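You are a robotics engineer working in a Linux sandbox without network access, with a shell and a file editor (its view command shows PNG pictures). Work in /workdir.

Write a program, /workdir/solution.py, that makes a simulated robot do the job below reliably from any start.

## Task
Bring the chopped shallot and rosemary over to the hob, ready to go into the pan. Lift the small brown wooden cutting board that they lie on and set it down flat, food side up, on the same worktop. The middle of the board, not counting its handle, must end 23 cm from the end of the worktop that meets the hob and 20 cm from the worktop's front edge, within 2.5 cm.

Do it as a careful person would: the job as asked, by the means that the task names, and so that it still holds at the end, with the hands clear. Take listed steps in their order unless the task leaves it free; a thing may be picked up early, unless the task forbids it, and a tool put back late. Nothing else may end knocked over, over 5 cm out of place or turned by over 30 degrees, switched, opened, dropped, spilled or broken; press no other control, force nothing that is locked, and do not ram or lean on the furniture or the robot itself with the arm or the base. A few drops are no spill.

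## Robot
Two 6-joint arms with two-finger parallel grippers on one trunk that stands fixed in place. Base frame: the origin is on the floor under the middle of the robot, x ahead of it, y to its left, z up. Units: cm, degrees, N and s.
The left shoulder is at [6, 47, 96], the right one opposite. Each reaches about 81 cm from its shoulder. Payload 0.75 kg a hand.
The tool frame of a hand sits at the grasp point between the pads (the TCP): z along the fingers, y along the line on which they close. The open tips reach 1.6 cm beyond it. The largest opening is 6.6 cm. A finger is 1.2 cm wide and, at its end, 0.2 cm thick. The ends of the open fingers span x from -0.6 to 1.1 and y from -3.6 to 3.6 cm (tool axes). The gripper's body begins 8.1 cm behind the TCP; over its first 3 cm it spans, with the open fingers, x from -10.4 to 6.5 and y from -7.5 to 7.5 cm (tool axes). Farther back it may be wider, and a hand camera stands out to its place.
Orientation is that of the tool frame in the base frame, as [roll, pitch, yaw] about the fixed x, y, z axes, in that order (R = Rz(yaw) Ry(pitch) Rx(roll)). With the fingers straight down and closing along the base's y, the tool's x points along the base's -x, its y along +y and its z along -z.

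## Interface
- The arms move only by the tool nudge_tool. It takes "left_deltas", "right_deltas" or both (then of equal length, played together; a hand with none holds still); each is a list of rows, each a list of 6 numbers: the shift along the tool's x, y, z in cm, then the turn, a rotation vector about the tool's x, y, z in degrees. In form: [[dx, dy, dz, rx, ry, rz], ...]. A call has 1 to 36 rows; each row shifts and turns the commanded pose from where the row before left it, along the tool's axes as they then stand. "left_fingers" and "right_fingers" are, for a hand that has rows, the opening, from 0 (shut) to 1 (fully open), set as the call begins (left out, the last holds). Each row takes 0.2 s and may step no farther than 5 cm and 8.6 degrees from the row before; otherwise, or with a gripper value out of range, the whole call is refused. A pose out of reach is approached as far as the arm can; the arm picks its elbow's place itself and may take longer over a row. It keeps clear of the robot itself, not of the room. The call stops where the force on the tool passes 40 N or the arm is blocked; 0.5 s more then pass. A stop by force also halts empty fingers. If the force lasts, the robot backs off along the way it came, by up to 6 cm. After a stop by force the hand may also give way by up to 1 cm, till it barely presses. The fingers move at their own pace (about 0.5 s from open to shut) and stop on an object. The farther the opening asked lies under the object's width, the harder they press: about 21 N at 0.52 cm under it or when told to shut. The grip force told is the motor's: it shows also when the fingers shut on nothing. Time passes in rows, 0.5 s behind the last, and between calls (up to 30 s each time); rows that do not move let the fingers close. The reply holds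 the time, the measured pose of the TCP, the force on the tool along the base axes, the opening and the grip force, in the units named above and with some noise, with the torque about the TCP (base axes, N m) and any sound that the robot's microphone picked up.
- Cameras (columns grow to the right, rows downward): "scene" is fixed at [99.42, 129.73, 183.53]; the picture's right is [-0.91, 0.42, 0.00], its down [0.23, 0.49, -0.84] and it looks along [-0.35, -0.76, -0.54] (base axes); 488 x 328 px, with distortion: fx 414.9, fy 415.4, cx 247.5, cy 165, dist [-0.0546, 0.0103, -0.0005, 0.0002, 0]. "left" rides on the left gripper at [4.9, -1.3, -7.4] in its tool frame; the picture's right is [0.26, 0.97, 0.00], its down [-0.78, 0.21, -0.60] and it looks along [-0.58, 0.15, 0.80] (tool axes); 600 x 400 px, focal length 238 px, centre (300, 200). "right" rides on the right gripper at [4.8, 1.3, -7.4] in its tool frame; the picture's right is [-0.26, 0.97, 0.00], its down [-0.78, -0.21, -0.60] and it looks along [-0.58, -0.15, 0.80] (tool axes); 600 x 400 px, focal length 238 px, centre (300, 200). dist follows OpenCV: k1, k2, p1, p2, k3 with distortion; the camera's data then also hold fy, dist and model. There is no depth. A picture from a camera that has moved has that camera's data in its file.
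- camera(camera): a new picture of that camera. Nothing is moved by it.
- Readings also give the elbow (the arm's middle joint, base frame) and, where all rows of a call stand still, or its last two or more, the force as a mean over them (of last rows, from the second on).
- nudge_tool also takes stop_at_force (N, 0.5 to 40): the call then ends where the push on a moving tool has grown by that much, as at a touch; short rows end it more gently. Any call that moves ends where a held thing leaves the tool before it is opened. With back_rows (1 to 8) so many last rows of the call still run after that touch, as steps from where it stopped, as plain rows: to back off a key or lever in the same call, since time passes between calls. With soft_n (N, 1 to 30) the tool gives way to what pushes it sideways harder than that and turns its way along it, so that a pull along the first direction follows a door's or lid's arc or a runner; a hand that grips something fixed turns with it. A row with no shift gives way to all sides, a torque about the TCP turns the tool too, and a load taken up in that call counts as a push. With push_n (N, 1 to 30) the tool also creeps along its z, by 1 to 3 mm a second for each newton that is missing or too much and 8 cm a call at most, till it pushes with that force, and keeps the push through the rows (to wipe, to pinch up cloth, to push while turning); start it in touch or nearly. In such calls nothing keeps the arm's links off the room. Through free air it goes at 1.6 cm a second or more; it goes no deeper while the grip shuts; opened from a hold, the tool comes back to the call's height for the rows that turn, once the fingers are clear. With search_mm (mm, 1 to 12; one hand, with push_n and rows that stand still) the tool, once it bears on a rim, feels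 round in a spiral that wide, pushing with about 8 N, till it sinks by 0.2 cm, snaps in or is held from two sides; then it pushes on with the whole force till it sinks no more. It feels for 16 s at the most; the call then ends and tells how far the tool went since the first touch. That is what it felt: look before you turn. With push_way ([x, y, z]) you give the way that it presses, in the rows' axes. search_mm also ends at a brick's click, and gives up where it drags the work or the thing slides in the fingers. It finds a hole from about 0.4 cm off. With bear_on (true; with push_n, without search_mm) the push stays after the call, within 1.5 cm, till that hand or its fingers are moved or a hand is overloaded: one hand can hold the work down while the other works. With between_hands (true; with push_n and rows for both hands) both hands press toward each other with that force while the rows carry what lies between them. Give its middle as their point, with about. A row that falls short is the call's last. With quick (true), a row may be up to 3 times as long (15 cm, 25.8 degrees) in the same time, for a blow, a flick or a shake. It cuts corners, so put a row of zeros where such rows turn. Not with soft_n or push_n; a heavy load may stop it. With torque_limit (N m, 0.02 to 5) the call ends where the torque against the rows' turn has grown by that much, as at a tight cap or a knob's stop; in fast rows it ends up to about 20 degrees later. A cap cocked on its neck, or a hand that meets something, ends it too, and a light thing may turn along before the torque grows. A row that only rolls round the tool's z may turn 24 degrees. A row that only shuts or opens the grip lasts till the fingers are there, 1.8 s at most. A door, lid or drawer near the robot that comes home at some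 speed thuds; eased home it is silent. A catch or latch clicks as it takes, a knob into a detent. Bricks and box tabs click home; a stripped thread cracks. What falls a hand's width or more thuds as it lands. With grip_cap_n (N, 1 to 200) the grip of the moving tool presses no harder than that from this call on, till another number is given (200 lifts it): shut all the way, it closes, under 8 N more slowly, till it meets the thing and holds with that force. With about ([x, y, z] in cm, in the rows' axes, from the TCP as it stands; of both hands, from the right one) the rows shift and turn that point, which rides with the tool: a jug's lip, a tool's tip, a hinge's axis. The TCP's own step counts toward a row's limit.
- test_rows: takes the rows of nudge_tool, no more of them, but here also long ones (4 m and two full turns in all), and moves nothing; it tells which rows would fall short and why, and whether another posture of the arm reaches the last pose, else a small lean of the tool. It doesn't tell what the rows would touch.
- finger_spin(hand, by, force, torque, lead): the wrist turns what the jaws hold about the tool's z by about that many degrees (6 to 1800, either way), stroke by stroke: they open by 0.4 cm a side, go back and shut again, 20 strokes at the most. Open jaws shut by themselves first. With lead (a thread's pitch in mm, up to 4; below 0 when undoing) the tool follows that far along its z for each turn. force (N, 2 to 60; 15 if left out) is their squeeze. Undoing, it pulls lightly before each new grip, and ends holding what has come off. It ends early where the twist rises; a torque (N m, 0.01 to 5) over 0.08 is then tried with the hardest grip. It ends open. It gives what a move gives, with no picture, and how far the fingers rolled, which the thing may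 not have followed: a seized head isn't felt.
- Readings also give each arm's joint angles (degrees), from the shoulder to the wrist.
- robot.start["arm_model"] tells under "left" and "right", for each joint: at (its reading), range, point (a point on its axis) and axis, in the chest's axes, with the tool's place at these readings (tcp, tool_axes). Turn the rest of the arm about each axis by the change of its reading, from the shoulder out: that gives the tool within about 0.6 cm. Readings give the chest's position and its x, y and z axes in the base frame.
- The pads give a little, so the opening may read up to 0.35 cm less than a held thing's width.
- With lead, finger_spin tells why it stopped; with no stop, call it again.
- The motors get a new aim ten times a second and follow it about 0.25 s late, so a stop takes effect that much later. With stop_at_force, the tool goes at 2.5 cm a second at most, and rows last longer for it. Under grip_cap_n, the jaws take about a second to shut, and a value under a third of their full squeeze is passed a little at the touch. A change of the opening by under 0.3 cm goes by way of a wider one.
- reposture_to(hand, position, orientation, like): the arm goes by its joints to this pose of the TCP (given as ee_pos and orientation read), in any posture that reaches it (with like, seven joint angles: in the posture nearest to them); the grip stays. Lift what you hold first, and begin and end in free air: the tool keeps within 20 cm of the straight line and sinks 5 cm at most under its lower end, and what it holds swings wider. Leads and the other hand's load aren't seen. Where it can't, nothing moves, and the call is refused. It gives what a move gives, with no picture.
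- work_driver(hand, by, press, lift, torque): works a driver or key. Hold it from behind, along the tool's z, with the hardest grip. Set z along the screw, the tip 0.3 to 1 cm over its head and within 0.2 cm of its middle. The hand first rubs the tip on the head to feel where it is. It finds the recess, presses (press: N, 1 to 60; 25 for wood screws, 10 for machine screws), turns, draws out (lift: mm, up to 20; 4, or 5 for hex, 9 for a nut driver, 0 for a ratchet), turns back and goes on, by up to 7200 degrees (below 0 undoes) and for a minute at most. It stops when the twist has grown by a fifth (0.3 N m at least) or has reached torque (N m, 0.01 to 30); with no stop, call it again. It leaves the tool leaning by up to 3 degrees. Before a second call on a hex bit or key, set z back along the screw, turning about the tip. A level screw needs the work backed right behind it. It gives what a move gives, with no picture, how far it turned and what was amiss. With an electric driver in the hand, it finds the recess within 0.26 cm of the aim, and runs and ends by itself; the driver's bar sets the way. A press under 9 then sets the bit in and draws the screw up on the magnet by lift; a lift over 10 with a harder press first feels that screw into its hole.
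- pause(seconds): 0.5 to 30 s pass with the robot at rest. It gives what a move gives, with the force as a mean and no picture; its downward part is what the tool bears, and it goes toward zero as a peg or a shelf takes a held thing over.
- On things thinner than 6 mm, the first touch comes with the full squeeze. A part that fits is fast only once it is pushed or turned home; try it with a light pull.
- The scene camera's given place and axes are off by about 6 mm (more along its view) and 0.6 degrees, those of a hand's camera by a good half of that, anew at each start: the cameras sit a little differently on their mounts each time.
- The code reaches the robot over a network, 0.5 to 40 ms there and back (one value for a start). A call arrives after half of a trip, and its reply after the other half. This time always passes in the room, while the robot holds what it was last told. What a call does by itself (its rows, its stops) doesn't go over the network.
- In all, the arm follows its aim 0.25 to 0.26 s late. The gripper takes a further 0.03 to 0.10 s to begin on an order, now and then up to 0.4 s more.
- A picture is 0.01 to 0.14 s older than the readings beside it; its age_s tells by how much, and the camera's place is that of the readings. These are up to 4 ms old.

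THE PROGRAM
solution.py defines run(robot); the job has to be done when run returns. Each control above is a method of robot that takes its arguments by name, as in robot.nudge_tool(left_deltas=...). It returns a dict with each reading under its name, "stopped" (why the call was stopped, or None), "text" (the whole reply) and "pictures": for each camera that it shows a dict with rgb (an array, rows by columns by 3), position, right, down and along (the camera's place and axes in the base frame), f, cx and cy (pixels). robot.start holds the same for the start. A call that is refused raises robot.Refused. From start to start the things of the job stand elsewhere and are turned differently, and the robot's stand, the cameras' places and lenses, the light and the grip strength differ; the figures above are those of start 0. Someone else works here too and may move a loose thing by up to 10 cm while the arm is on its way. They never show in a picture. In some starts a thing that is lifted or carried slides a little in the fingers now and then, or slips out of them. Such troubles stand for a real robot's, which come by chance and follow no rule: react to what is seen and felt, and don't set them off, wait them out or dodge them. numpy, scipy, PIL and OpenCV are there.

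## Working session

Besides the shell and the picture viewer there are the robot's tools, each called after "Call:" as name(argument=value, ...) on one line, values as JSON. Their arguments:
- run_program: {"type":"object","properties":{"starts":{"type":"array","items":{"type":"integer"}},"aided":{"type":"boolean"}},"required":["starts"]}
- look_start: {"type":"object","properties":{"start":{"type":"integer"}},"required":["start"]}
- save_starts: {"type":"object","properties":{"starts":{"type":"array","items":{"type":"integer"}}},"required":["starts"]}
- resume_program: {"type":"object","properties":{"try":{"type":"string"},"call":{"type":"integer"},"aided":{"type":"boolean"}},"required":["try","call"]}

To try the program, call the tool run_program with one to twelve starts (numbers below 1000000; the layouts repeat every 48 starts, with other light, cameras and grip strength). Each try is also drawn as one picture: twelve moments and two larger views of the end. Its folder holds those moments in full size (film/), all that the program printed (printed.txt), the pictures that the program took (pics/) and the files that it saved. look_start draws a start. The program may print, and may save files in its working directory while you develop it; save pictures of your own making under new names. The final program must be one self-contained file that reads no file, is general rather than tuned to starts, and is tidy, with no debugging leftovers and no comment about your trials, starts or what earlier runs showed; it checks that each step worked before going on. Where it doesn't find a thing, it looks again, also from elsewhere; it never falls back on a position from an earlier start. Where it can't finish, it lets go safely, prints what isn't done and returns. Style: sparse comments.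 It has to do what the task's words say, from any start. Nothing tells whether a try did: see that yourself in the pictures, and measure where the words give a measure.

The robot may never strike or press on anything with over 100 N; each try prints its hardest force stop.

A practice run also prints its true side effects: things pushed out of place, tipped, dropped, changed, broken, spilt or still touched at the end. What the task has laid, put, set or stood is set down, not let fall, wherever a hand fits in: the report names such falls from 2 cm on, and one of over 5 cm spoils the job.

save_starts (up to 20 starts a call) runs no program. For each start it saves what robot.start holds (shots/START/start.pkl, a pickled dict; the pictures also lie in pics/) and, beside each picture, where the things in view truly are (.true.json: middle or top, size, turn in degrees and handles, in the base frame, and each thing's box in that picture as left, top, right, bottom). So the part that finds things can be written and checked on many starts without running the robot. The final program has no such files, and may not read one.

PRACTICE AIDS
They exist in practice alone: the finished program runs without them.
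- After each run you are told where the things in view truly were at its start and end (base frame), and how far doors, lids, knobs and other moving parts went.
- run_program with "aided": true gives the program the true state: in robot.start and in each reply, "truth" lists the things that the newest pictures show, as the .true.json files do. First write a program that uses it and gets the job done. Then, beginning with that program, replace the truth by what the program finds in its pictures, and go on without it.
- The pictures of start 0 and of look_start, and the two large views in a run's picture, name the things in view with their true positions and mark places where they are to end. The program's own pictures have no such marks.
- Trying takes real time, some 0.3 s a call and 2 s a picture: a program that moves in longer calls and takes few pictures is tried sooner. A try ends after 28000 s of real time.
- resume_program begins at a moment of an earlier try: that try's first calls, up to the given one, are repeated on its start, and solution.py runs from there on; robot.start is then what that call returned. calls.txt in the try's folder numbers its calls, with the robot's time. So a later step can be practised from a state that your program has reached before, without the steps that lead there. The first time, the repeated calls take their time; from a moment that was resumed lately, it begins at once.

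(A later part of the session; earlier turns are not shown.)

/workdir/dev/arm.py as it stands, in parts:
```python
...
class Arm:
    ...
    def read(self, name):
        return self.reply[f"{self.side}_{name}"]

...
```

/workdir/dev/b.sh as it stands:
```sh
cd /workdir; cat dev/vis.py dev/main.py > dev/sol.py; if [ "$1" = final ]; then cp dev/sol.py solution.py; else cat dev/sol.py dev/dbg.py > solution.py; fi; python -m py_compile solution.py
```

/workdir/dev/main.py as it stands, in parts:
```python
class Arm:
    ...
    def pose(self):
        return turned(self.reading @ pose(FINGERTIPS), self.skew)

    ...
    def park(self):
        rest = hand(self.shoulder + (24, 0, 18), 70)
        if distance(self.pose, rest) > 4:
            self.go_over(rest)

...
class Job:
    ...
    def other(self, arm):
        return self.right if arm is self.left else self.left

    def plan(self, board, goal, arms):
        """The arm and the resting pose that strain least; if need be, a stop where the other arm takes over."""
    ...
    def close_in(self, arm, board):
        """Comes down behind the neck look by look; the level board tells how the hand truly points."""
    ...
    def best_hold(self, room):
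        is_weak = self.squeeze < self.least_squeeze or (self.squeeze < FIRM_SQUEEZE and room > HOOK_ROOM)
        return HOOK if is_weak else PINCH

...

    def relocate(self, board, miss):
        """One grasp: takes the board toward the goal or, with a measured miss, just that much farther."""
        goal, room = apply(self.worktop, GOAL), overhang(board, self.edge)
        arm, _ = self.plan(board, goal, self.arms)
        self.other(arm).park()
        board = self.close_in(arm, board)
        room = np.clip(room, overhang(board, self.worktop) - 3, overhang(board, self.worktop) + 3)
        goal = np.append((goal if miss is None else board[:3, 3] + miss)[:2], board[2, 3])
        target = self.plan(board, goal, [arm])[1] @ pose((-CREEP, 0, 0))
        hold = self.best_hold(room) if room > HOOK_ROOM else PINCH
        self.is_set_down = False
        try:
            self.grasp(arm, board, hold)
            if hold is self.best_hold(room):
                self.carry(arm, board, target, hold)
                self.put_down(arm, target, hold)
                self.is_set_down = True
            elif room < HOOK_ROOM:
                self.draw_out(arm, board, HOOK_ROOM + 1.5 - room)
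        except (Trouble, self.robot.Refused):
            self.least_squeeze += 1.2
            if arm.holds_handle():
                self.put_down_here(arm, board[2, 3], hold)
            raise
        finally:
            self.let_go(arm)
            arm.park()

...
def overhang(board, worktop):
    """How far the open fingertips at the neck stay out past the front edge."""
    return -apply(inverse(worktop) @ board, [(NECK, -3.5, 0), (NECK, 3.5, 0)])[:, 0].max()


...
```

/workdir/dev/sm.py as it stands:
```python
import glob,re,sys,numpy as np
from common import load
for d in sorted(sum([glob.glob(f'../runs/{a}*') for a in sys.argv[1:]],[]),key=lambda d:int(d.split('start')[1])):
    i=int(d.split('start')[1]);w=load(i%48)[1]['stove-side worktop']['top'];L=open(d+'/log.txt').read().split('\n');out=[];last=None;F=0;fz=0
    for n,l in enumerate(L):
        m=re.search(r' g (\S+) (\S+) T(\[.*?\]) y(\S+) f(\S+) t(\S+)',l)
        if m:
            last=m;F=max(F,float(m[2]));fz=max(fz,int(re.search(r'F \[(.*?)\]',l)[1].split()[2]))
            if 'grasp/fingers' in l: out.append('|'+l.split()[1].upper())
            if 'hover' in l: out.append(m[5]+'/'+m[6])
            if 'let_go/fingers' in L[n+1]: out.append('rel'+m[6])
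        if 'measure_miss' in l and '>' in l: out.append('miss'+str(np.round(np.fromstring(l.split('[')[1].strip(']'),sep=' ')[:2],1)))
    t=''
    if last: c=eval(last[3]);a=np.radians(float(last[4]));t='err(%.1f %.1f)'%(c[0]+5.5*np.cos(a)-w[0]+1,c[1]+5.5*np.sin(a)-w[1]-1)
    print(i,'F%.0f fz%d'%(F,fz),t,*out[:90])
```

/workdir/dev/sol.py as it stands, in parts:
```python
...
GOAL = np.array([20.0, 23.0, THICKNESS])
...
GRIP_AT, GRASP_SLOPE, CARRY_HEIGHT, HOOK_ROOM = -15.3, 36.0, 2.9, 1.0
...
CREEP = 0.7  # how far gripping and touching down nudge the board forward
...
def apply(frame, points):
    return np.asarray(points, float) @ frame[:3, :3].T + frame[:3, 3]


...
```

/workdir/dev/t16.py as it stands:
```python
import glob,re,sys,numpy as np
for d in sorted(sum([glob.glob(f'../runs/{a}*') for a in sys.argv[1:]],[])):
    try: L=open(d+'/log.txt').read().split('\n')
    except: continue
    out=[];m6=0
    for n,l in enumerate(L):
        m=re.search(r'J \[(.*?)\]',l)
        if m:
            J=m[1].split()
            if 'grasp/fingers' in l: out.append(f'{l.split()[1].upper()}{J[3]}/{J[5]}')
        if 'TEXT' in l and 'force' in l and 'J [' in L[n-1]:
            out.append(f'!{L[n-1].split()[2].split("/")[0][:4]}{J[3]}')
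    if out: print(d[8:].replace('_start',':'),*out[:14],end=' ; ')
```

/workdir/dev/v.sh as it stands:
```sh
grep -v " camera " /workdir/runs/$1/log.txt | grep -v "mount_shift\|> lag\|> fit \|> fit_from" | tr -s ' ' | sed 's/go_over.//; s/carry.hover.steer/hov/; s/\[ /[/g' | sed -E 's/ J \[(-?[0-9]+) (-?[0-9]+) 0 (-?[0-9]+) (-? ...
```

```bash
cd /workdir/dev; cp main.py main_v3.py; python - <<'E'
s=open('main.py').read()
old=s[s.index('    def relocate(self, board, miss):'):s.index('        hold = self.best_hold(room) if room')]
new='''    def relocate(self, spotted, miss):
        """One grasp: takes the board toward the goal or, with a measured miss, just that much farther."""
        goal = apply(self.worktop, GOAL)
        arm, _ = self.plan(spotted, goal, self.arms)
        self.other(arm).park()
        board = self.close_in(arm, spotted)
        if miss is not None:
            goal = spotted[:3, 3] + apply(board - spotted, (GRIP_AT, 0, 0)) + miss
        target = self.plan(board, (*goal[:2], board[2, 3]), [arm])[1] @ pose((-CREEP, 0, 0))
        room = overhang(board, self.worktop)
        room += np.clip(overhang(spotted, self.edge) - room, -3, 3)
'''
s=s.replace(old,new);open('main.py','w').write(s)
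E
sh b.sh
```

```text
(no output)
```

Call:
run_program(starts=[158,152,153,159,160,161,162,163], aided=true)

```text
start 158: the program ran to its end; ended at 140 s after 95 calls; force stops 0; side effects: none; picture: runs/035_start158/film.png
truly, at the start (base frame, cm): small cutting board middle [51.2, 15.8, 92.2], turned 0.0 degrees; stove-side worktop top [51.0, -13.0, 91.4], turned -90.0 degrees; nylon spatula middle [64.2, 58.1, 91.9], turned -76.0 degrees; roast potato piece middle [34.4, -48.1, 93.5], turned -90.0 degrees; cutlery drawer middle [52.3, -9.2, 77.5], slid to 0.0 (shut 0.0, open 42.0); roast potato piece middle [45.3, -46.0, 93.5], turned -89.0 degrees; trivet middle [66.0, 92.0, 92.3], turned -90.0 degrees; roast potato piece middle [45.0, -48.3, 93.2], turned -90.0 degrees; baking top drawer middle [52.2, 49.0, 77.4], slid to 0.0 (shut 0.0, open 42.0); roast potato piece middle [44.2, -49.5, 93.5], turned 62.0 degrees; roast potato piece middle [46.1, -50.2, 94.4], turned -120.0 degrees; roast potato piece middle [35.0, -53.8, 93.5], turned -90.0 degrees
truly, at the end (base frame, cm): small cutting board middle [44.4, -11.1, 92.2], turned -21.0 degrees; stove-side worktop top [51.0, -13.0, 91.4], turned -90.0 degrees; roast potato piece middle [35.5, -45.5, 93.4], turned -84.0 degrees; roast potato piece middle [37.2, -45.9, 93.6], turned -33.0 degrees; roast potato piece middle [39.7, -44.3, 93.6], turned -90.0 degrees; roast potato piece middle [34.4, -48.1, 93.5], turned -90.0 degrees; roast potato piece middle [41.2, -45.5, 94.2], turned -81.0 degrees; roast potato piece middle [38.6, -46.4, 93.2], turned -89.0 degrees; roast potato piece middle [36.7, -47.6, 93.4], turned -89.0 degrees; roast potato piece middle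 [42.4, -44.7, 93.3], turned -91.0 degrees; roast potato piece middle [40.8, -46.4, 93.2], turned -90.0 degrees; roast potato piece middle [38.5, -49.0, 93.6], turned -90.0 degrees; roast potato piece middle [36.0, -50.2, 93.2], turned -90.0 degrees; roast potato piece middle [42.3, -47.8, 93.4], turned -90.0 degrees; roast potato piece middle [45.3, -46.0, 93.5], turned -89.0 degrees; roast potato piece middle [38.1, -50.6, 93.5], turned -64.0 degrees
truly, parts that move: cutlery drawer slides from 0 (shut) to 420 (open) mm: 0 at the start, 0 to 0 on the way, 0 at the end; baking top drawer slides from 0 (shut) to 420 (open) mm: 0 at the start, 0 to 0 on the way, 0 at the end
Looking again: the left arm was stopped (stopped in row 5 (left hand): the held thing left the tool; the commanded pose is now the measured one).
The board lies by the hob, 1.0 cm from the asked place.

start 152: the program ran to its end; ended at 187 s after 131 calls; force stops 0; side effects: none; picture: runs/035_start152/film.png
truly, at the start (base frame, cm): small cutting board middle [38.8, 17.9, 92.2], turned 0.0 degrees; stove-side worktop top [61.0, -18.0, 91.4], turned -90.0 degrees
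truly, at the end (base frame, cm): small cutting board middle [55.0, -14.1, 92.2], turned -30.0 degrees; stove-side worktop top [61.0, -18.0, 91.4], turned -90.0 degrees; roast potato piece middle [45.5, -50.5, 93.4], turned -84.0 degrees; roast potato piece middle [47.2, -50.9, 93.6], turned -33.0 degrees; roast potato piece middle [49.7, -49.3, 93.6], turned -90.0 degrees; roast potato piece middle [44.4, -53.1, 93.5], turned -90.0 degrees; roast potato piece middle [46.7, -52.6, 93.4], turned -89.0 degrees; roast potato piece middle [51.2, -50.4, 94.2], turned -81.0 degrees; roast potato piece middle [48.6, -51.4, 93.2], turned -89.0 degrees; roast potato piece middle [52.4, -49.7, 93.3], turned -91.0 degrees; roast potato piece middle [50.8, -51.4, 93.2], turned -90.0 degrees; roast potato piece middle [46.0, -55.2, 93.2], turned -90.0 degrees; roast potato piece middle [48.5, -54.0, 93.6], turned -90.0 degrees; roast potato piece middle [48.1, -55.6, 93.5], turned -64.0 degrees; roast potato piece middle [52.4, -52.8, 93.4], turned -90.0 degrees; roast potato piece middle [51.4, -55.0, 95.2], turned -87.0 degrees
truly, parts that move: cutlery drawer slides from 0 (shut) to 420 (open) mm: 0 at the start, 0 to 0 on the way, 0 at the end
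Looking again: the right arm was stopped (stopped in row 15 (right hand): the held thing left the tool; the commanded pose is now the measured one).
Looking again: the board slipped out of the fingers.
The board lies by the hob, 0.3 cm from the asked place.

start 153: the program ran to its end; ended at 127 s after 96 calls; force stops 1, the hardest at 40 N; side effects: none; picture: runs/035_start153/film.png
truly, at the start (base frame, cm): small cutting board middle [37.2, -6.5, 92.2], turned 0.0 degrees; stove-side worktop top [46.0, -38.0, 91.4], turned -90.0 degrees; nylon spatula middle [59.2, 33.1, 91.9], turned -76.0 degrees; trivet middle [61.0, 67.0, 92.3], turned -90.0 degrees; cutlery drawer middle [47.3, -34.2, 77.5], slid to 0.0 (shut 0.0, open 42.0)
truly, at the end (base frame, cm): small cutting board middle [39.9, -34.1, 92.2], turned -26.0 degrees; stove-side worktop top [46.0, -38.0, 91.4], turned -90.0 degrees; nylon spatula middle [59.2, 33.1, 91.9], turned -76.0 degrees; roast potato piece middle [30.5, -70.5, 93.4], turned -84.0 degrees; roast potato piece middle [34.7, -69.3, 93.6], turned -90.0 degrees; roast potato piece middle [32.2, -70.9, 93.6], turned -33.0 degrees; roast potato piece middle [36.2, -70.5, 94.2], turned -81.0 degrees; roast potato piece middle [37.4, -69.7, 93.3], turned -91.0 degrees; roast potato piece middle [33.6, -71.4, 93.2], turned -89.0 degrees; trivet middle [61.0, 67.0, 92.3], turned -90.0 degrees; roast potato piece middle [29.4, -73.1, 93.5], turned -90.0 degrees; roast potato piece middle [31.7, -72.6, 93.4], turned -89.0 degrees; roast potato piece middle [42.7, -69.6, 93.2], turned -90.0 degrees; roast potato piece middle [40.3, -71.0, 93.5], turned -89.0 degrees; roast potato piece middle [33.5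, -74.0, 93.6], turned -90.0 degrees; roast potato piece middle [42.2, -70.9, 93.9], turned -140.0 degrees
truly, parts that move: cutlery drawer slides from 0 (shut) to 420 (open) mm: 0 at the start, 0 to 0 on the way, 0 at the end
Looking again: the right arm was stopped (stopped in row 11 (right hand): the held thing left the tool; the commanded pose is now the measured one).
The board lies by the hob, 0.2 cm from the asked place.

start 159: the program ran to its end; ended at 117 s after 86 calls; force stops 0; side effects: none; picture: runs/035_start159/film.png
truly, at the start (base frame, cm): small cutting board middle [49.3, 6.5, 92.2], turned 0.0 degrees; stove-side worktop top [51.0, -33.0, 91.4], turned -90.0 degrees; cutlery drawer middle [52.3, -29.2, 77.5], slid to 0.0 (shut 0.0, open 42.0); roast potato piece middle [39.7, -64.3, 93.6], turned -90.0 degrees; roast potato piece middle [42.4, -64.7, 93.3], turned -91.0 degrees
truly, at the end (base frame, cm): small cutting board middle [44.8, -29.2, 92.2], turned -25.0 degrees; stove-side worktop top [51.0, -33.0, 91.4], turned -90.0 degrees; roast potato piece middle [39.7, -64.3, 93.6], turned -90.0 degrees; roast potato piece middle [35.5, -65.5, 93.4], turned -84.0 degrees; nylon spatula middle [64.2, 38.2, 91.9], turned -76.0 degrees; roast potato piece middle [37.2, -65.9, 93.6], turned -33.0 degrees; roast potato piece middle [42.4, -64.7, 93.3], turned -91.0 degrees; roast potato piece middle [41.2, -65.4, 94.2], turned -81.0 degrees; roast potato piece middle [38.6, -66.4, 93.2], turned -89.0 degrees; roast potato piece middle [34.4, -68.1, 93.5], turned -90.0 degrees; roast potato piece middle [36.7, -67.6, 93.4], turned -89.0 degrees; cutlery drawer middle [52.3, -29.2, 77.5], slid to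 0.0 (shut 0.0, open 42.0)
truly, parts that move: cutlery drawer slides from 0 (shut) to 420 (open) mm: 0 at the start, 0 to 0 on the way, 0 at the end
The board lies by the hob, 0.4 cm from the asked place.

start 160: the program ran to its end; ended at 104 s after 75 calls; force stops 0; side effects: none; picture: runs/035_start160/film.png
truly, at the start (base frame, cm): small cutting board middle [57.6, 15.5, 92.2], turned 0.0 degrees; stove-side worktop top [66.0, -18.0, 91.4], turned -90.0 degrees
truly, at the end (base frame, cm): small cutting board middle [58.5, -13.9, 92.2], turned -31.0 degrees; stove-side worktop top [66.0, -18.0, 91.4], turned -90.0 degrees; roast potato piece middle [50.5, -50.5, 93.4], turned -84.0 degrees; roast potato piece middle [52.2, -50.9, 93.6], turned -33.0 degrees; roast potato piece middle [49.4, -53.1, 93.5], turned -90.0 degrees; roast potato piece middle [54.7, -49.3, 93.6], turned -90.0 degrees; roast potato piece middle [51.7, -52.6, 93.4], turned -89.0 degrees; roast potato piece middle [53.6, -51.4, 93.2], turned -89.0 degrees; roast potato piece middle [56.2, -50.4, 94.2], turned -81.0 degrees; roast potato piece middle [57.4, -49.7, 93.3], turned -91.0 degrees; roast potato piece middle [55.8, -51.4, 93.2], turned -90.0 degrees; roast potato piece middle [51.0, -55.2, 93.2], turned -90.0 degrees; roast potato piece middle [53.5, -54.0, 93.6], turned -90.0 degrees; roast potato piece middle [53.1, -55.6, 93.5], turned -64.0 degrees; roast potato piece middle [57.4, -52.8, 93.4], turned -90.0 degrees; roast potato piece middle [56.4, -55.0, 95.2], turned -87.0 degrees
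truly, parts that move: baking top drawer slides from 0 (shut) to 420 (open) mm: 0 at the start, 0 to 0 on the way, 0 at the end; cutlery drawer slides from 0 (shut) to 420 (open) mm: 0 at the start, 0 to 0 on the way, 0 at the end
Looking again: the left arm was stopped (stopped in row 5 (left hand): the held thing left the tool; the commanded pose is now the measured one).
The board lies by the hob, 1.6 cm from the asked place.

start 161: the program ran to its end; ended at 61 s after 42 calls; force stops 0; side effects: none; picture: runs/035_start161/film.png
truly, at the start (base frame, cm): small cutting board middle [42.4, 13.9, 92.2], turned 0.0 degrees; stove-side worktop top [51.0, -3.0, 91.4], turned -90.0 degrees; roast potato piece middle [35.5, -35.5, 93.4], turned -84.0 degrees; roast potato piece middle [39.7, -34.3, 93.6], turned -90.0 degrees; roast potato piece middle [37.2, -35.9, 93.6], turned -33.0 degrees; roast potato piece middle [41.2, -35.4, 94.2], turned -81.0 degrees; roast potato piece middle [42.4, -34.7, 93.3], turned -91.0 degrees; roast potato piece middle [38.6, -36.4, 93.2], turned -89.0 degrees; roast potato piece middle [34.4, -38.1, 93.5], turned -90.0 degrees; roast potato piece middle [36.7, -37.6, 93.4], turned -89.0 degrees; roast potato piece middle [40.8, -36.4, 93.2], turned -90.0 degrees; roast potato piece middle [45.3, -36.0, 93.5], turned -89.0 degrees; roast potato piece middle [38.5, -39.0, 93.6], turned -90.0 degrees; roast potato piece middle [47.8, -34.6, 93.2], turned -90.0 degrees; roast potato piece middle [42.4, -37.8, 93.4], turned -90.0 degrees; roast potato piece middle [47.2, -35.9, 93.9], turned -140.0 degrees
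truly, at the end (base frame, cm): small cutting board middle [44.6, -2.1, 92.2], turned -4.0 degrees; stove-side worktop top [51.0, -3.0, 91.4], turned -90.0 degrees; roast potato piece middle [35.5, -35.5, 93.4], turned -84.0 degrees; roast potato piece middle [37.2, -35.9, 93.6], turned -33.0 degrees; roast potato piece middle [34.4, -38.1, 93.5], turned -90.0 degrees; roast potato piece middle [39.7, -34.3, 93.6], turned -90.0 degrees; roast potato piece middle [36.7, -37.6, 93.4], turned -89.0 degrees; roast potato piece middle [38.6, -36.4, 93.2], turned -89.0 degrees; roast potato piece middle [41.2, -35.4, 94.2], turned -81.0 degrees; roast potato piece middle [42.4, -34.7, 93.3], turned -91.0 degrees; roast potato piece middle [36.0, -40.2, 93.2], turned -90.0 degrees; roast potato piece middle [40.8, -36.4, 93.2], turned -90.0 degrees; roast potato piece middle [38.5, -39.0, 93.6], turned -90.0 degrees; roast potato piece middle [38.1, -40.6, 93.5], turned -64.0 degrees; roast potato piece middle [41.4, -40.0, 95.2], turned -87.0 degrees; roast potato piece middle [42.4, -37.8, 93.4], turned -90.0 degrees
truly, parts that move: cutlery drawer slides from 0 (shut) to 420 (open) mm: 0 at the start, 0 to 0 on the way, 0 at the end
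The board lies by the hob, 0.3 cm from the asked place.

start 162: the program ran to its end; ended at 116 s after 82 calls; force stops 0; side effects: none; picture: runs/035_start162/film.png
truly, at the start (base frame, cm): small cutting board middle [52.1, 19.5, 92.2], turned 0.0 degrees; stove-side worktop top [61.0, -18.0, 91.4], turned -90.0 degrees
truly, at the end (base frame, cm): small cutting board middle [54.8, -14.2, 92.2], turned -29.0 degrees; stove-side worktop top [61.0, -18.0, 91.4], turned -90.0 degrees; roast potato piece middle [45.5, -50.5, 93.4], turned -84.0 degrees; roast potato piece middle [47.2, -50.9, 93.6], turned -33.0 degrees; roast potato piece middle [49.7, -49.3, 93.6], turned -90.0 degrees; roast potato piece middle [44.4, -53.1, 93.5], turned -90.0 degrees; roast potato piece middle [46.7, -52.6, 93.4], turned -89.0 degrees; roast potato piece middle [51.2, -50.4, 94.2], turned -81.0 degrees; roast potato piece middle [48.6, -51.4, 93.2], turned -89.0 degrees; roast potato piece middle [52.4, -49.7, 93.3], turned -91.0 degrees; roast potato piece middle [50.8, -51.4, 93.2], turned -90.0 degrees; roast potato piece middle [46.0, -55.2, 93.2], turned -90.0 degrees; roast potato piece middle [48.5, -54.0, 93.6], turned -90.0 degrees; roast potato piece middle [48.1, -55.6, 93.5], turned -64.0 degrees; roast potato piece middle [52.4, -52.8, 93.4], turned -90.0 degrees; roast potato piece middle [51.4, -55.0, 95.2], turned -87.0 degrees
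truly, parts that move: cutlery drawer slides from 0 (shut) to 420 (open) mm: 0 at the start, 0 to 0 on the way, 0 at the end; baking top drawer slides from 0 (shut) to 420 (open) mm: 0 at the start, 0 to 0 on the way, 0 at the end
The board lies by the hob, 0.4 cm from the asked place.

start 163: the program ran to its end; ended at 111 s after 82 calls; force stops 0; side effects: none; picture: runs/035_start163/film.png
truly, at the start (base frame, cm): small cutting board middle [42.2, 8.4, 92.2], turned 0.0 degrees; stove-side worktop top [51.0, -13.0, 91.4], turned -90.0 degrees; roast potato piece middle [35.5, -45.5, 93.4], turned -84.0 degrees; roast potato piece middle [37.2, -45.9, 93.6], turned -33.0 degrees; roast potato piece middle [38.6, -46.4, 93.2], turned -89.0 degrees; roast potato piece middle [34.4, -48.1, 93.5], turned -90.0 degrees; roast potato piece middle [36.7, -47.6, 93.4], turned -89.0 degrees; roast potato piece middle [45.3, -46.0, 93.5], turned -89.0 degrees; roast potato piece middle [38.5, -49.0, 93.6], turned -90.0 degrees; roast potato piece middle [47.2, -45.9, 93.9], turned -140.0 degrees; roast potato piece middle [36.0, -50.2, 93.2], turned -90.0 degrees; roast potato piece middle [41.4, -50.0, 95.2], turned -87.0 degrees; roast potato piece middle [38.1, -50.6, 93.5], turned -64.0 degrees; nylon spatula middle [64.2, 58.1, 91.9], turned -76.0 degrees; roast potato piece middle [47.4, -47.9, 93.6], turned -90.0 degrees; roast potato piece middle [37.8, -52.3, 93.1], turned -90.0 degrees
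truly, at the end (base frame, cm): small cutting board middle [45.3, -11.2, 92.2], turned -20.0 degrees; stove-side worktop top [51.0, -13.0, 91.4], turned -90.0 degrees; roast potato piece middle [35.5, -45.5, 93.4], turned -84.0 degrees; roast potato piece middle [37.2, -45.9, 93.6], turned -33.0 degrees; roast potato piece middle [39.7, -44.3, 93.6], turned -90.0 degrees; roast potato piece middle [34.4, -48.1, 93.5], turned -90.0 degrees; roast potato piece middle [41.2, -45.5, 94.2], turned -81.0 degrees; roast potato piece middle [38.6, -46.4, 93.2], turned -89.0 degrees; roast potato piece middle [36.7, -47.6, 93.4], turned -89.0 degrees; roast potato piece middle [42.4, -44.7, 93.3], turned -91.0 degrees; roast potato piece middle [40.8, -46.4, 93.2], turned -90.0 degrees; roast potato piece middle [38.5, -49.0, 93.6], turned -90.0 degrees; roast potato piece middle [36.0, -50.2, 93.2], turned -90.0 degrees; roast potato piece middle [42.3, -47.8, 93.4], turned -90.0 degrees; roast potato piece middle [38.1, -50.6, 93.5], turned -64.0 degrees; roast potato piece middle [41.4, -50.0, 95.2], turned -87.0 degrees
truly, parts that move: cutlery drawer slides from 0 (shut) to 420 (open) mm: 0 at the start, 0 to 0 on the way, 0 at the end
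Looking again: the left arm was stopped (stopped in row 7 (left hand): the held thing left the tool; the commanded pose is now the measured one).
The board lies by the hob, 1.3 cm from the asked place.
```

```bash
cd /workdir/dev; python sm.py 035; python t16.py 035; for s in 152 153 160 163; do echo == $s; sh v.sh 035_start$s | grep -B3 -A2 "TEXT" | cut -c1-150; done
```

```text
152 F33 fz12 err(-0.2 0.2) |L 2.2/3.8 2.7/4.1 2.6/3.5 0.2/2.8 0.0/2.3 2.4/2.7 2.1/2.5 rel0.0 miss[2.5 1.6] |R miss[2.  1.3] |R 0.0/0.0 rel0.0 miss[2.2 0.9] |R 3.1/3.6 3.8/4.3 rel0.0 miss[ 0.3 -0.1]
153 F27 fz20 err(-0.2 0.5) |R 2.0/2.5 2.9/3.5 2.7/2.9 2.5/2.9 2.4/3.0 rel0.0 miss[ 0.5 -2.4] |R miss[ 0.  -2.7] |R 2.1/2.5 2.5/3.0 rel0.0 miss[ 0.2 -0.1]
158 F22 fz16 err(-0.5 -1.1) |L 0.0/3.7 0.0/2.3 |L rel0.0 |L 2.8/6.3 4.3/5.4 3.8/4.3 3.9/4.5 4.2/4.7 3.8/4.4 rel2.1 miss[0.5 0.8]
159 F26 fz13 err(-0.2 0.5) |L 3.0/3.7 3.9/5.2 2.1/3.0 2.1/2.9 2.2/2.8 3.6/4.4 3.4/3.9 rel0.0 miss[ 1.2 -2.5] |R 3.3/4.0 4.2/4.5 rel0.0 miss[ 0.4 -0.2]
160 F32 fz13 err(-1.8 0.3) |L 0.0/0.0 |L 1.0/1.9 2.0/2.5 2.2/2.9 2.1/2.6 2.0/2.4 2.4/3.6 rel0.0 miss[1.6 0. ]
161 F31 fz11 err(0.1 -0.5) |L 2.5/3.1 2.7/4.3 2.2/2.7 rel0.0 miss[-0.3  0.1]
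162 F34 fz13 err(-0.4 0.1) |L 2.2/2.9 2.5/4.1 1.9/2.6 1.7/2.7 2.0/2.5 1.4/2.2 rel0.0 miss[0.6 1.8] |R 2.0/2.7 2.7/3.2 rel0.0 miss[ 0.3 -0.2]
163 F33 fz12 err(0.5 -1.1) |L 2.1/3.4 0.0/0.0 |L 2.5/3.2 1.0/3.6 0.8/2.3 2.2/2.6 1.3/2.0 rel0.0 miss[-0.5  1.2]
035:152 L130/59 R81/76 R76/78 R75/78 ; 035:153 R105/67 !let_137 R137/68 R135/68 ; 035:158 L115/47 L115/48 L127/60 ; 035:159 L96/56 R105/78 ; 035:160 L103/44 L103/43 ; 035:161 L119/55 ; 035:162 L122/42 R75/76 ; 035:163 L108/58 L96/60 ; == 152
62 r grasp/touch_down [44.1 -12.6 90.9][-1.2 37.1 -30.7] F [-1 2 10] g 6.6 0.1 T[52.7, -16.0, 92.2] y-28.0 f0.0 t0.0 J61,35,80,-55,76,110
63 r grasp/fingers [44.1 -12.5 90.9][-1.1 36.9 -30.6] F [-4 4 12] g 4.4 32.9 T[52.8, -16.1, 92.2] y-28.0 f0.0 t0.0 J61,35,81,-55,76,110
65 r carry/steer [44.5 -12.2 94.2][1.4 28.3 -29.5] F [-3 -4 0] g 0.0 18.8 T[53.3, -15.5, 92.2] y-30.0 f0.0 t0.0 J63,35,79,-63,81,114
 TEXT stopped in row 15 (right hand): the held thing left the tool; the commanded pose is now the measured one _elbow: [15.84, -27.38, 116.92] | right
66 r let_go/fingers [44.5 -12.2 94.2][1.4 28.4 -29.5] F [-2 -3 1] g 6.6 0.1 T[53.3, -15.5, 92.2] y-30.0 f0.0 t0.0 J63,35,79,-63,81,114
67 r let_go/steer [43.4 -11.3 95.7][2.9 28.4 -28.5] F [3 2 -8] g 6.6 0.0 T[53.3, -15.5, 92.2] y-30.0 f0.0 t0.0 J65,33,79,-62,82,114
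== 153
35 r put_down/steer [30.2 -29.5 91.5][-1.9 36.1 -24.9] F [-5 -1 -5] g 4.39 27.1 T[39.3, -32.3, 92.2] y-22.0 f0.0 t0.0 J70,-2,137,-60,69,129
36 r put_down/steer [30.2 -29.5 91.5][-1.9 36.1 -25. ] F [-11 1 12] g 4.39 26.7 T[39.3, -32.3, 92.2] y-22.0 f0.0 t0.0 J70,-2,137,-60,68,129
37 r let_go/fingers [30.3 -29.5 91.4][-1.8 36.3 -24.9] F [1 0 0] g 5.71 0.0 T[39.3, -32.3, 92.2] y-22.0 f0.0 t0.0 J70,-2,137,-60,68,129
 TEXT stopped in row 1 (right hand): the force on the tool passed its limit at 40 N (the readings are from after the stop); the commanded pose is now 
38 r let_go/fingers [30.2 -29.5 91.4][-2.1 36.2 -25. ] F [-1 1 -2] g 6.59 0.0 T[39.3, -32.3, 92.2] y-22.0 f0.0 t0.0 J70,-2,137,-60,68,129
39 r let_go/steer [29. -29. 92.4][-1.6 36.2 -24.9] F [2 -2 -10] g 6.59 0.1 T[39.3, -32.3, 92.2] y-22.0 f0.0 t0.0 J73,-3,136,-58,71,128
--
55 r grasp/steer [30.6 -29.6 91.4][-1.9 35.8 -24.6] F [-9 5 13] g 6.54 0.2 T[39.3, -32.3, 92.2] y-22.0 f0.0 t0.0 J70,-1,137,-61,68,129
56 r grasp/fingers [30.6 -29.5 91.4][-1.8 35.5 -24.5] F [-7 5 13] g 4.36 27.1 T[39.8, -32.4, 92.2] y-22.0 f0.0 t0.0 J70,-1,137,-61,68,130
58 r carry/steer [30.8 -29.3 93.7][-0.4 23.3 -23.8] F [0 -2 -2] g 0.0 20.8 T[39.9, -31.9, 92.2] y-23.0 f0.0 t0.0 J75,2,138,-68,78,138
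 TEXT stopped in row 11 (right hand): the held thing left the tool; the commanded pose is now the measured one ht joints allow a turn about the tool's
59 r let_go/fingers [30.8 -29.3 93.7][0.1 23.3 -23.7] F [-1 -2 1] g 6.62 0.0 T[39.9, -31.9, 92.2] y-23.0 f0.0 t0.0 J75,2,137,-68,78,139
60 r let_go/steer [29.6 -28.7 94.9][0.8 23.5 -23.3] F [2 -2 -10] g 6.62 0.1 T[39.9, -31.9, 92.2] y-23.0 f0.0 t0.0 J78,0,136,-66,80,138
== 160
20 l grasp/fingers [49.3 15.3 92.4][6. 32. 1.8] F [-6 2 9] g 4.38 31.7 T[58.0, 15.4, 92.2] y0.0 f0.0 t0.0 J52,22,103,-78,44,103
22 l carry/steer [49.5 15.5 94.4][5. 19.5 0.8] F [4 -6 -3] g 4.39 31.6 T[58.1, 16.1, 93.3] y0.0 f0.0 t2.1 J54,22,109,-97,51,121
23 l hov [49.4 15.6 94.9][5.2 16.8 0.9] F [-5 5 -2] g 0.0 24.8 T[58.1, 16.2, 92.2] y-1.0 f0.0 t0.0 J54,22,110,-100,53,124
 TEXT stopped in row 5 (left hand): the held thing left the tool; the commanded pose is now the measured one ight_elbow: [-4.64, -46.6, 124.62] | left
24 l let_go/fingers [49.5 15.5 95. ][5.1 16.9 0.8] F [-5 4 -2] g 6.59 0.0 T[58.1, 16.2, 92.2] y-1.0 f0.0 t0.0 J54,22,109,-100,53,124
25 l let_go/steer [47.9 16.1 95.7][5.4 17.2 0.9] F [9 -10 -5] g 6.59 0.1 T[58.1, 16.2, 92.2] y-1.0 f0.0 t0.0 J56,19,112,-99,54,123
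== 163
24 l hov [31. 8.6 93.2][-6.9 18.6 2. ] F [1 -2 0] g 4.38 32.7 T[41.7, 7.9, 95.0] y1.0 f2.1 t3.4 J83,23,110,-79,74,137
 > error [-0.7 -0.11 -2.23]
26 l hov [32.2 2.9 94.4][-6.1 14.9 -4.3] F [1 -2 1] g 0.0 24.1 T[42.6, 4.7, 92.2] y1.0 f0.0 t0.0 J82,28,100,-85,72,132
 TEXT stopped in row 7 (left hand): the held thing left the tool; the commanded pose is now the measured one ight_elbow: [-4.97, -46.69, 124.63] | lef
27 l let_go/fingers [32.2 2.9 94.4][-6.1 14.9 -4.4] F [0 2 1] g 6.61 0.1 T[42.6, 4.7, 92.2] y1.0 f0.0 t0.0 J82,28,100,-85,72,132
28 l let_go/steer [30.8 3.2 95.6][-5.8 14.8 -4.3] F [3 -17 -7] g 6.61 0.1 T[42.6, 4.7, 92.2] y1.0 f0.0 t0.0 J84,26,101,-84,73,131
```

```bash
cd /workdir/dev; sh v.sh 035_start152 | grep -E "hov|carry|grasp/fingers|error" | cut -c1-150; echo; sh v.sh 033_start152 | grep -E "hov|carry|grasp/fingers" | cut -c1-150|tail -4
```

```text
20 l grasp/fingers [29.8 19.2 91. ][0.1 36.5 3.7] F [-2 0 8] g 4.37 33.1 T[39.0, 17.8, 92.2] y0.0 f0.0 t0.0 J77,4,130,-67,59,124
22 l carry/steer [31.5 19.1 93.7][-0.4 23.9 3.2] F [1 -2 3] g 4.38 32.9 T[40.5, 17.5, 93.8] y0.0 f0.0 t3.1 J78,6,131,-79,67,134
23 l hov [32.6 19.3 94. ][0.1 14.7 4.1] F [0 -3 0] g 4.37 32.9 T[41.4, 17.8, 95.2] y0.0 f2.2 t3.8 J79,11,132,-87,74,141
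 > error [0.28 -1.66 -4.22]
25 l hov [34.8 13.4 94.4][-0.5 15. 0.6] F [-5 15 -2] g 4.37 33.1 T[43.6, 11.3, 95.7] y-3.0 f2.7 t4.1 J76,17,120,-89,70,136
 > error [0.41 -1.03 -0.81]
27 l hov [36.9 7.9 94.2][0.2 16.3 -5. ] F [-6 16 -2] g 4.37 33.1 T[45.4, 4.8, 95.3] y-9.0 f2.6 t3.5 J74,22,111,-92,64,130
 > error [-0.65 -0.5 -0.23]
29 l hov [39.6 1.8 93.9][-0.1 16.9 -11.2] F [-7 18 -1] g 4.3 26.6 T[47.7, -2.2, 93.7] y-15.0 f0.2 t2.8 J72,29,99,-94,57,125
 > error [0.74 2.43 0.24]
31 l hov [39.7 2.3 93.6][0.3 15.7 -11.3] F [5 -12 -8] g 4.38 33.2 T[47.7, -1.8, 93.4] y-15.0 f0.0 t2.3 J72,29,101,-96,57,127
 > error [0.57 1.36 0.03]
33 l hov [42.3 -4.3 94.5][-0.8 12.9 -17.9] F [-9 20 -1] g 4.38 32.9 T[49.8, -9.3, 94.8] y-21.0 f2.4 t2.7 J70,37,87,-100,51,123
 > error [0.35 0.04 -0.39]
35 l hov [45.1 -10.1 94.2][-0.2 13.1 -24.3] F [-12 24 -2] g 4.38 32.0 T[52.0, -16.1, 94.5] y-28.0 f2.1 t2.5 J68,45,71,-99,42,114
 > error [0.06 -1.36 0.77]
63 r grasp/fingers [44.1 -12.5 90.9][-1.1 36.9 -30.6] F [-4 4 12] g 4.4 32.9 T[52.8, -16.1, 92.2] y-28.0 f0.0 t0.0 J61,35,81,-55,76,110
65 r carry/steer [44.5 -12.2 94.2][1.4 28.3 -29.5] F [-3 -4 0] g 0.0 18.8 T[53.3, -15.5, 92.2] y-30.0 f0.0 t0.0 J63,35,79,-63,81,114
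87 r grasp/fingers [44.8 -11.7 90.9][-0.7 36.9 -31.6] F [-6 -2 7] g 4.37 33.0 T[53.4, -15.6, 92.3] y-29.0 f0.0 t0.0 J61,37,76,-55,78,110
89 r carry/steer [45.3 -11.3 94.8][1.8 25.6 -31.5] F [-6 -17 -1] g 4.37 32.2 T[53.7, -15.0, 94.9] y-29.0 f0.0 t5.2 J63,38,73,-64,85,113
90 r hov [44.8 -11.6 95.4][-0.5 14.2 -31.9] F [2 4 2] g 3.52 0.1 T[53.0, -15.2, 92.2] y-29.0 f0.0 t0.0 J66,41,76,-74,90,117
111 r grasp/fingers [44.8 -11.2 90.9][-0.2 37.2 -31.2] F [-9 -8 8] g 4.38 33.2 T[53.5, -15.1, 92.2] y-30.0 f0.0 t0.0 J61,38,75,-54,78,109
113 r carry/steer [44.8 -11.6 93.9][0.1 25.9 -31.7] F [-3 -11 -1] g 4.39 33.2 T[53.3, -15.2, 94.2] y-29.0 f0.0 t3.9 J64,38,75,-64,84,113
114 r hov [44.2 -11.4 94.5][-1.2 16.1 -31.7] F [-3 -7 -2] g 4.38 32.9 T[52.7, -14.8, 95.6] y-28.0 f3.1 t3.6 J66,41,76,-72,89,117
 > error [-0.23 0.1 2.7 ]
116 r hov [46.3 -9.8 95. ][-0.4 15.2 -32.1] F [-9 -20 -4] g 4.38 33.0 T[54.6, -13.4, 96.3] y-29.0 f3.8 t4.3 J65,46,67,-73,90,113
 > error [-0.63 -0.1 0.72]

62 r grasp/fingers [44.9 -12.3 90.9][-1. 37.6 -30.2] F [-6 -6 8] g 4.35 32.7 T[53.7, -15.9, 92.3] y-28.0 f0.0 t0.0 J60,35,79,-55,76,109
64 r carry/steer [45.1 -12.6 93.2][-0.1 25.3 -30.2] F [2 0 2] g 4.36 32.9 T[53.7, -15.9, 93.7] y-28.0 f0.0 t3.0 J63,36,80,-66,82,115
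65 r hov [44.6 -12.2 93.4][-1. 16. -30.3] F [-3 -10 -2] g 4.35 33.2 T[53.1, -15.3, 94.5] y-27.0 f2.2 t2.4 J65,40,80,-73,87,119
67 r hov [45.5 -10.7 93.5][-0.4 15.5 -30. ] F [-8 -18 -3] g 4.35 32.7 T[54.0, -13.8, 94.8] y-27.0 f2.3 t2.7 J65,43,74,-74,87,117
```

```bash
cd /workdir/runs; for r in 024 025 026 027 030 031 032 033 034 035; do for d in ${r}_*; do n=$(grep -c "carry/steer" $d/log.txt 2>/dev/null); a=$(grep -c "left the tool\|slipped" $d/printed.txt); b=$(grep -c "sags" $d/printed.txt); echo -n "${d#*start}:$n/$a/$b "; done; echo " [$r]"; done
```

```text
101:/0/0 149:/0/0 197:/0/0 245:/0/0 293:/0/0 341:/0/0 389:/0/0 437:/0/0 485:/0/0 53:/0/0 533:/0/0 581:/0/0  [024]
149:9/0/10 15:9/1/1 485:2/0/1 5:9/0/10  [025]
15:/0/0  [026]
149:3/0/0 15:3/0/0 24:2/0/0 25:2/0/0 5:6/0/2  [027]
0:4/2/1 21:1/0/0 25:1/0/0 27:2/0/0 5:3/1/0 7:1/0/0  [030]
102:1/0/0 107:1/0/0 111:4/1/1 124:4/3/0 127:2/0/1 129:1/0/0 138:1/0/0 143:2/0/0 96:1/0/0 98:2/0/0  [031]
81:2/0/1 82:1/0/0 85:2/0/0 93:1/0/0  [032]
149:1/0/0 150:1/0/0 151:2/0/1 152:2/0/0 153:2/0/0 154:1/0/0 155:1/0/0 5:2/0/0  [033]
156:1/0/0 157:3/0/1 158:5/1/0  [034]
152:4/2/0 153:3/1/0 158:2/1/0 159:2/0/0 160:2/1/0 161:1/0/0 162:2/0/0 163:2/1/0  [035]
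```

```bash
cd /workdir/dev; sh b.sh final; cd ..; wc -l solution.py; grep -n "open(\|truth\|_log\|import " solution.py; ls runs | sed 's/.*start//' | sort -n | uniq | tail -3
cat > dev/fin.py <<'E'
import sys,numpy as np
for l in sys.stdin:
    if l.strip():
        s,x,y,a,tx,ty=map(float,l.split());a=np.radians(a)
        e=np.array([x+5.5*np.cos(a)-tx+1,y+5.5*np.sin(a)-ty-1]);print(int(s),'front %.1f hob %.1f miss %.1f'%(20+e[0],23+e[1],np.hypot(*e)))
E
```

```text
822 solution.py
1:from collections import namedtuple
2:from contextlib import suppress
3:from itertools import product
5:import cv2
6:import numpy as np
7:from numpy.linalg import inv as inverse, norm
8:from scipy import ndimage
9:from scipy.spatial.transform import Rotation
485
533
581
```

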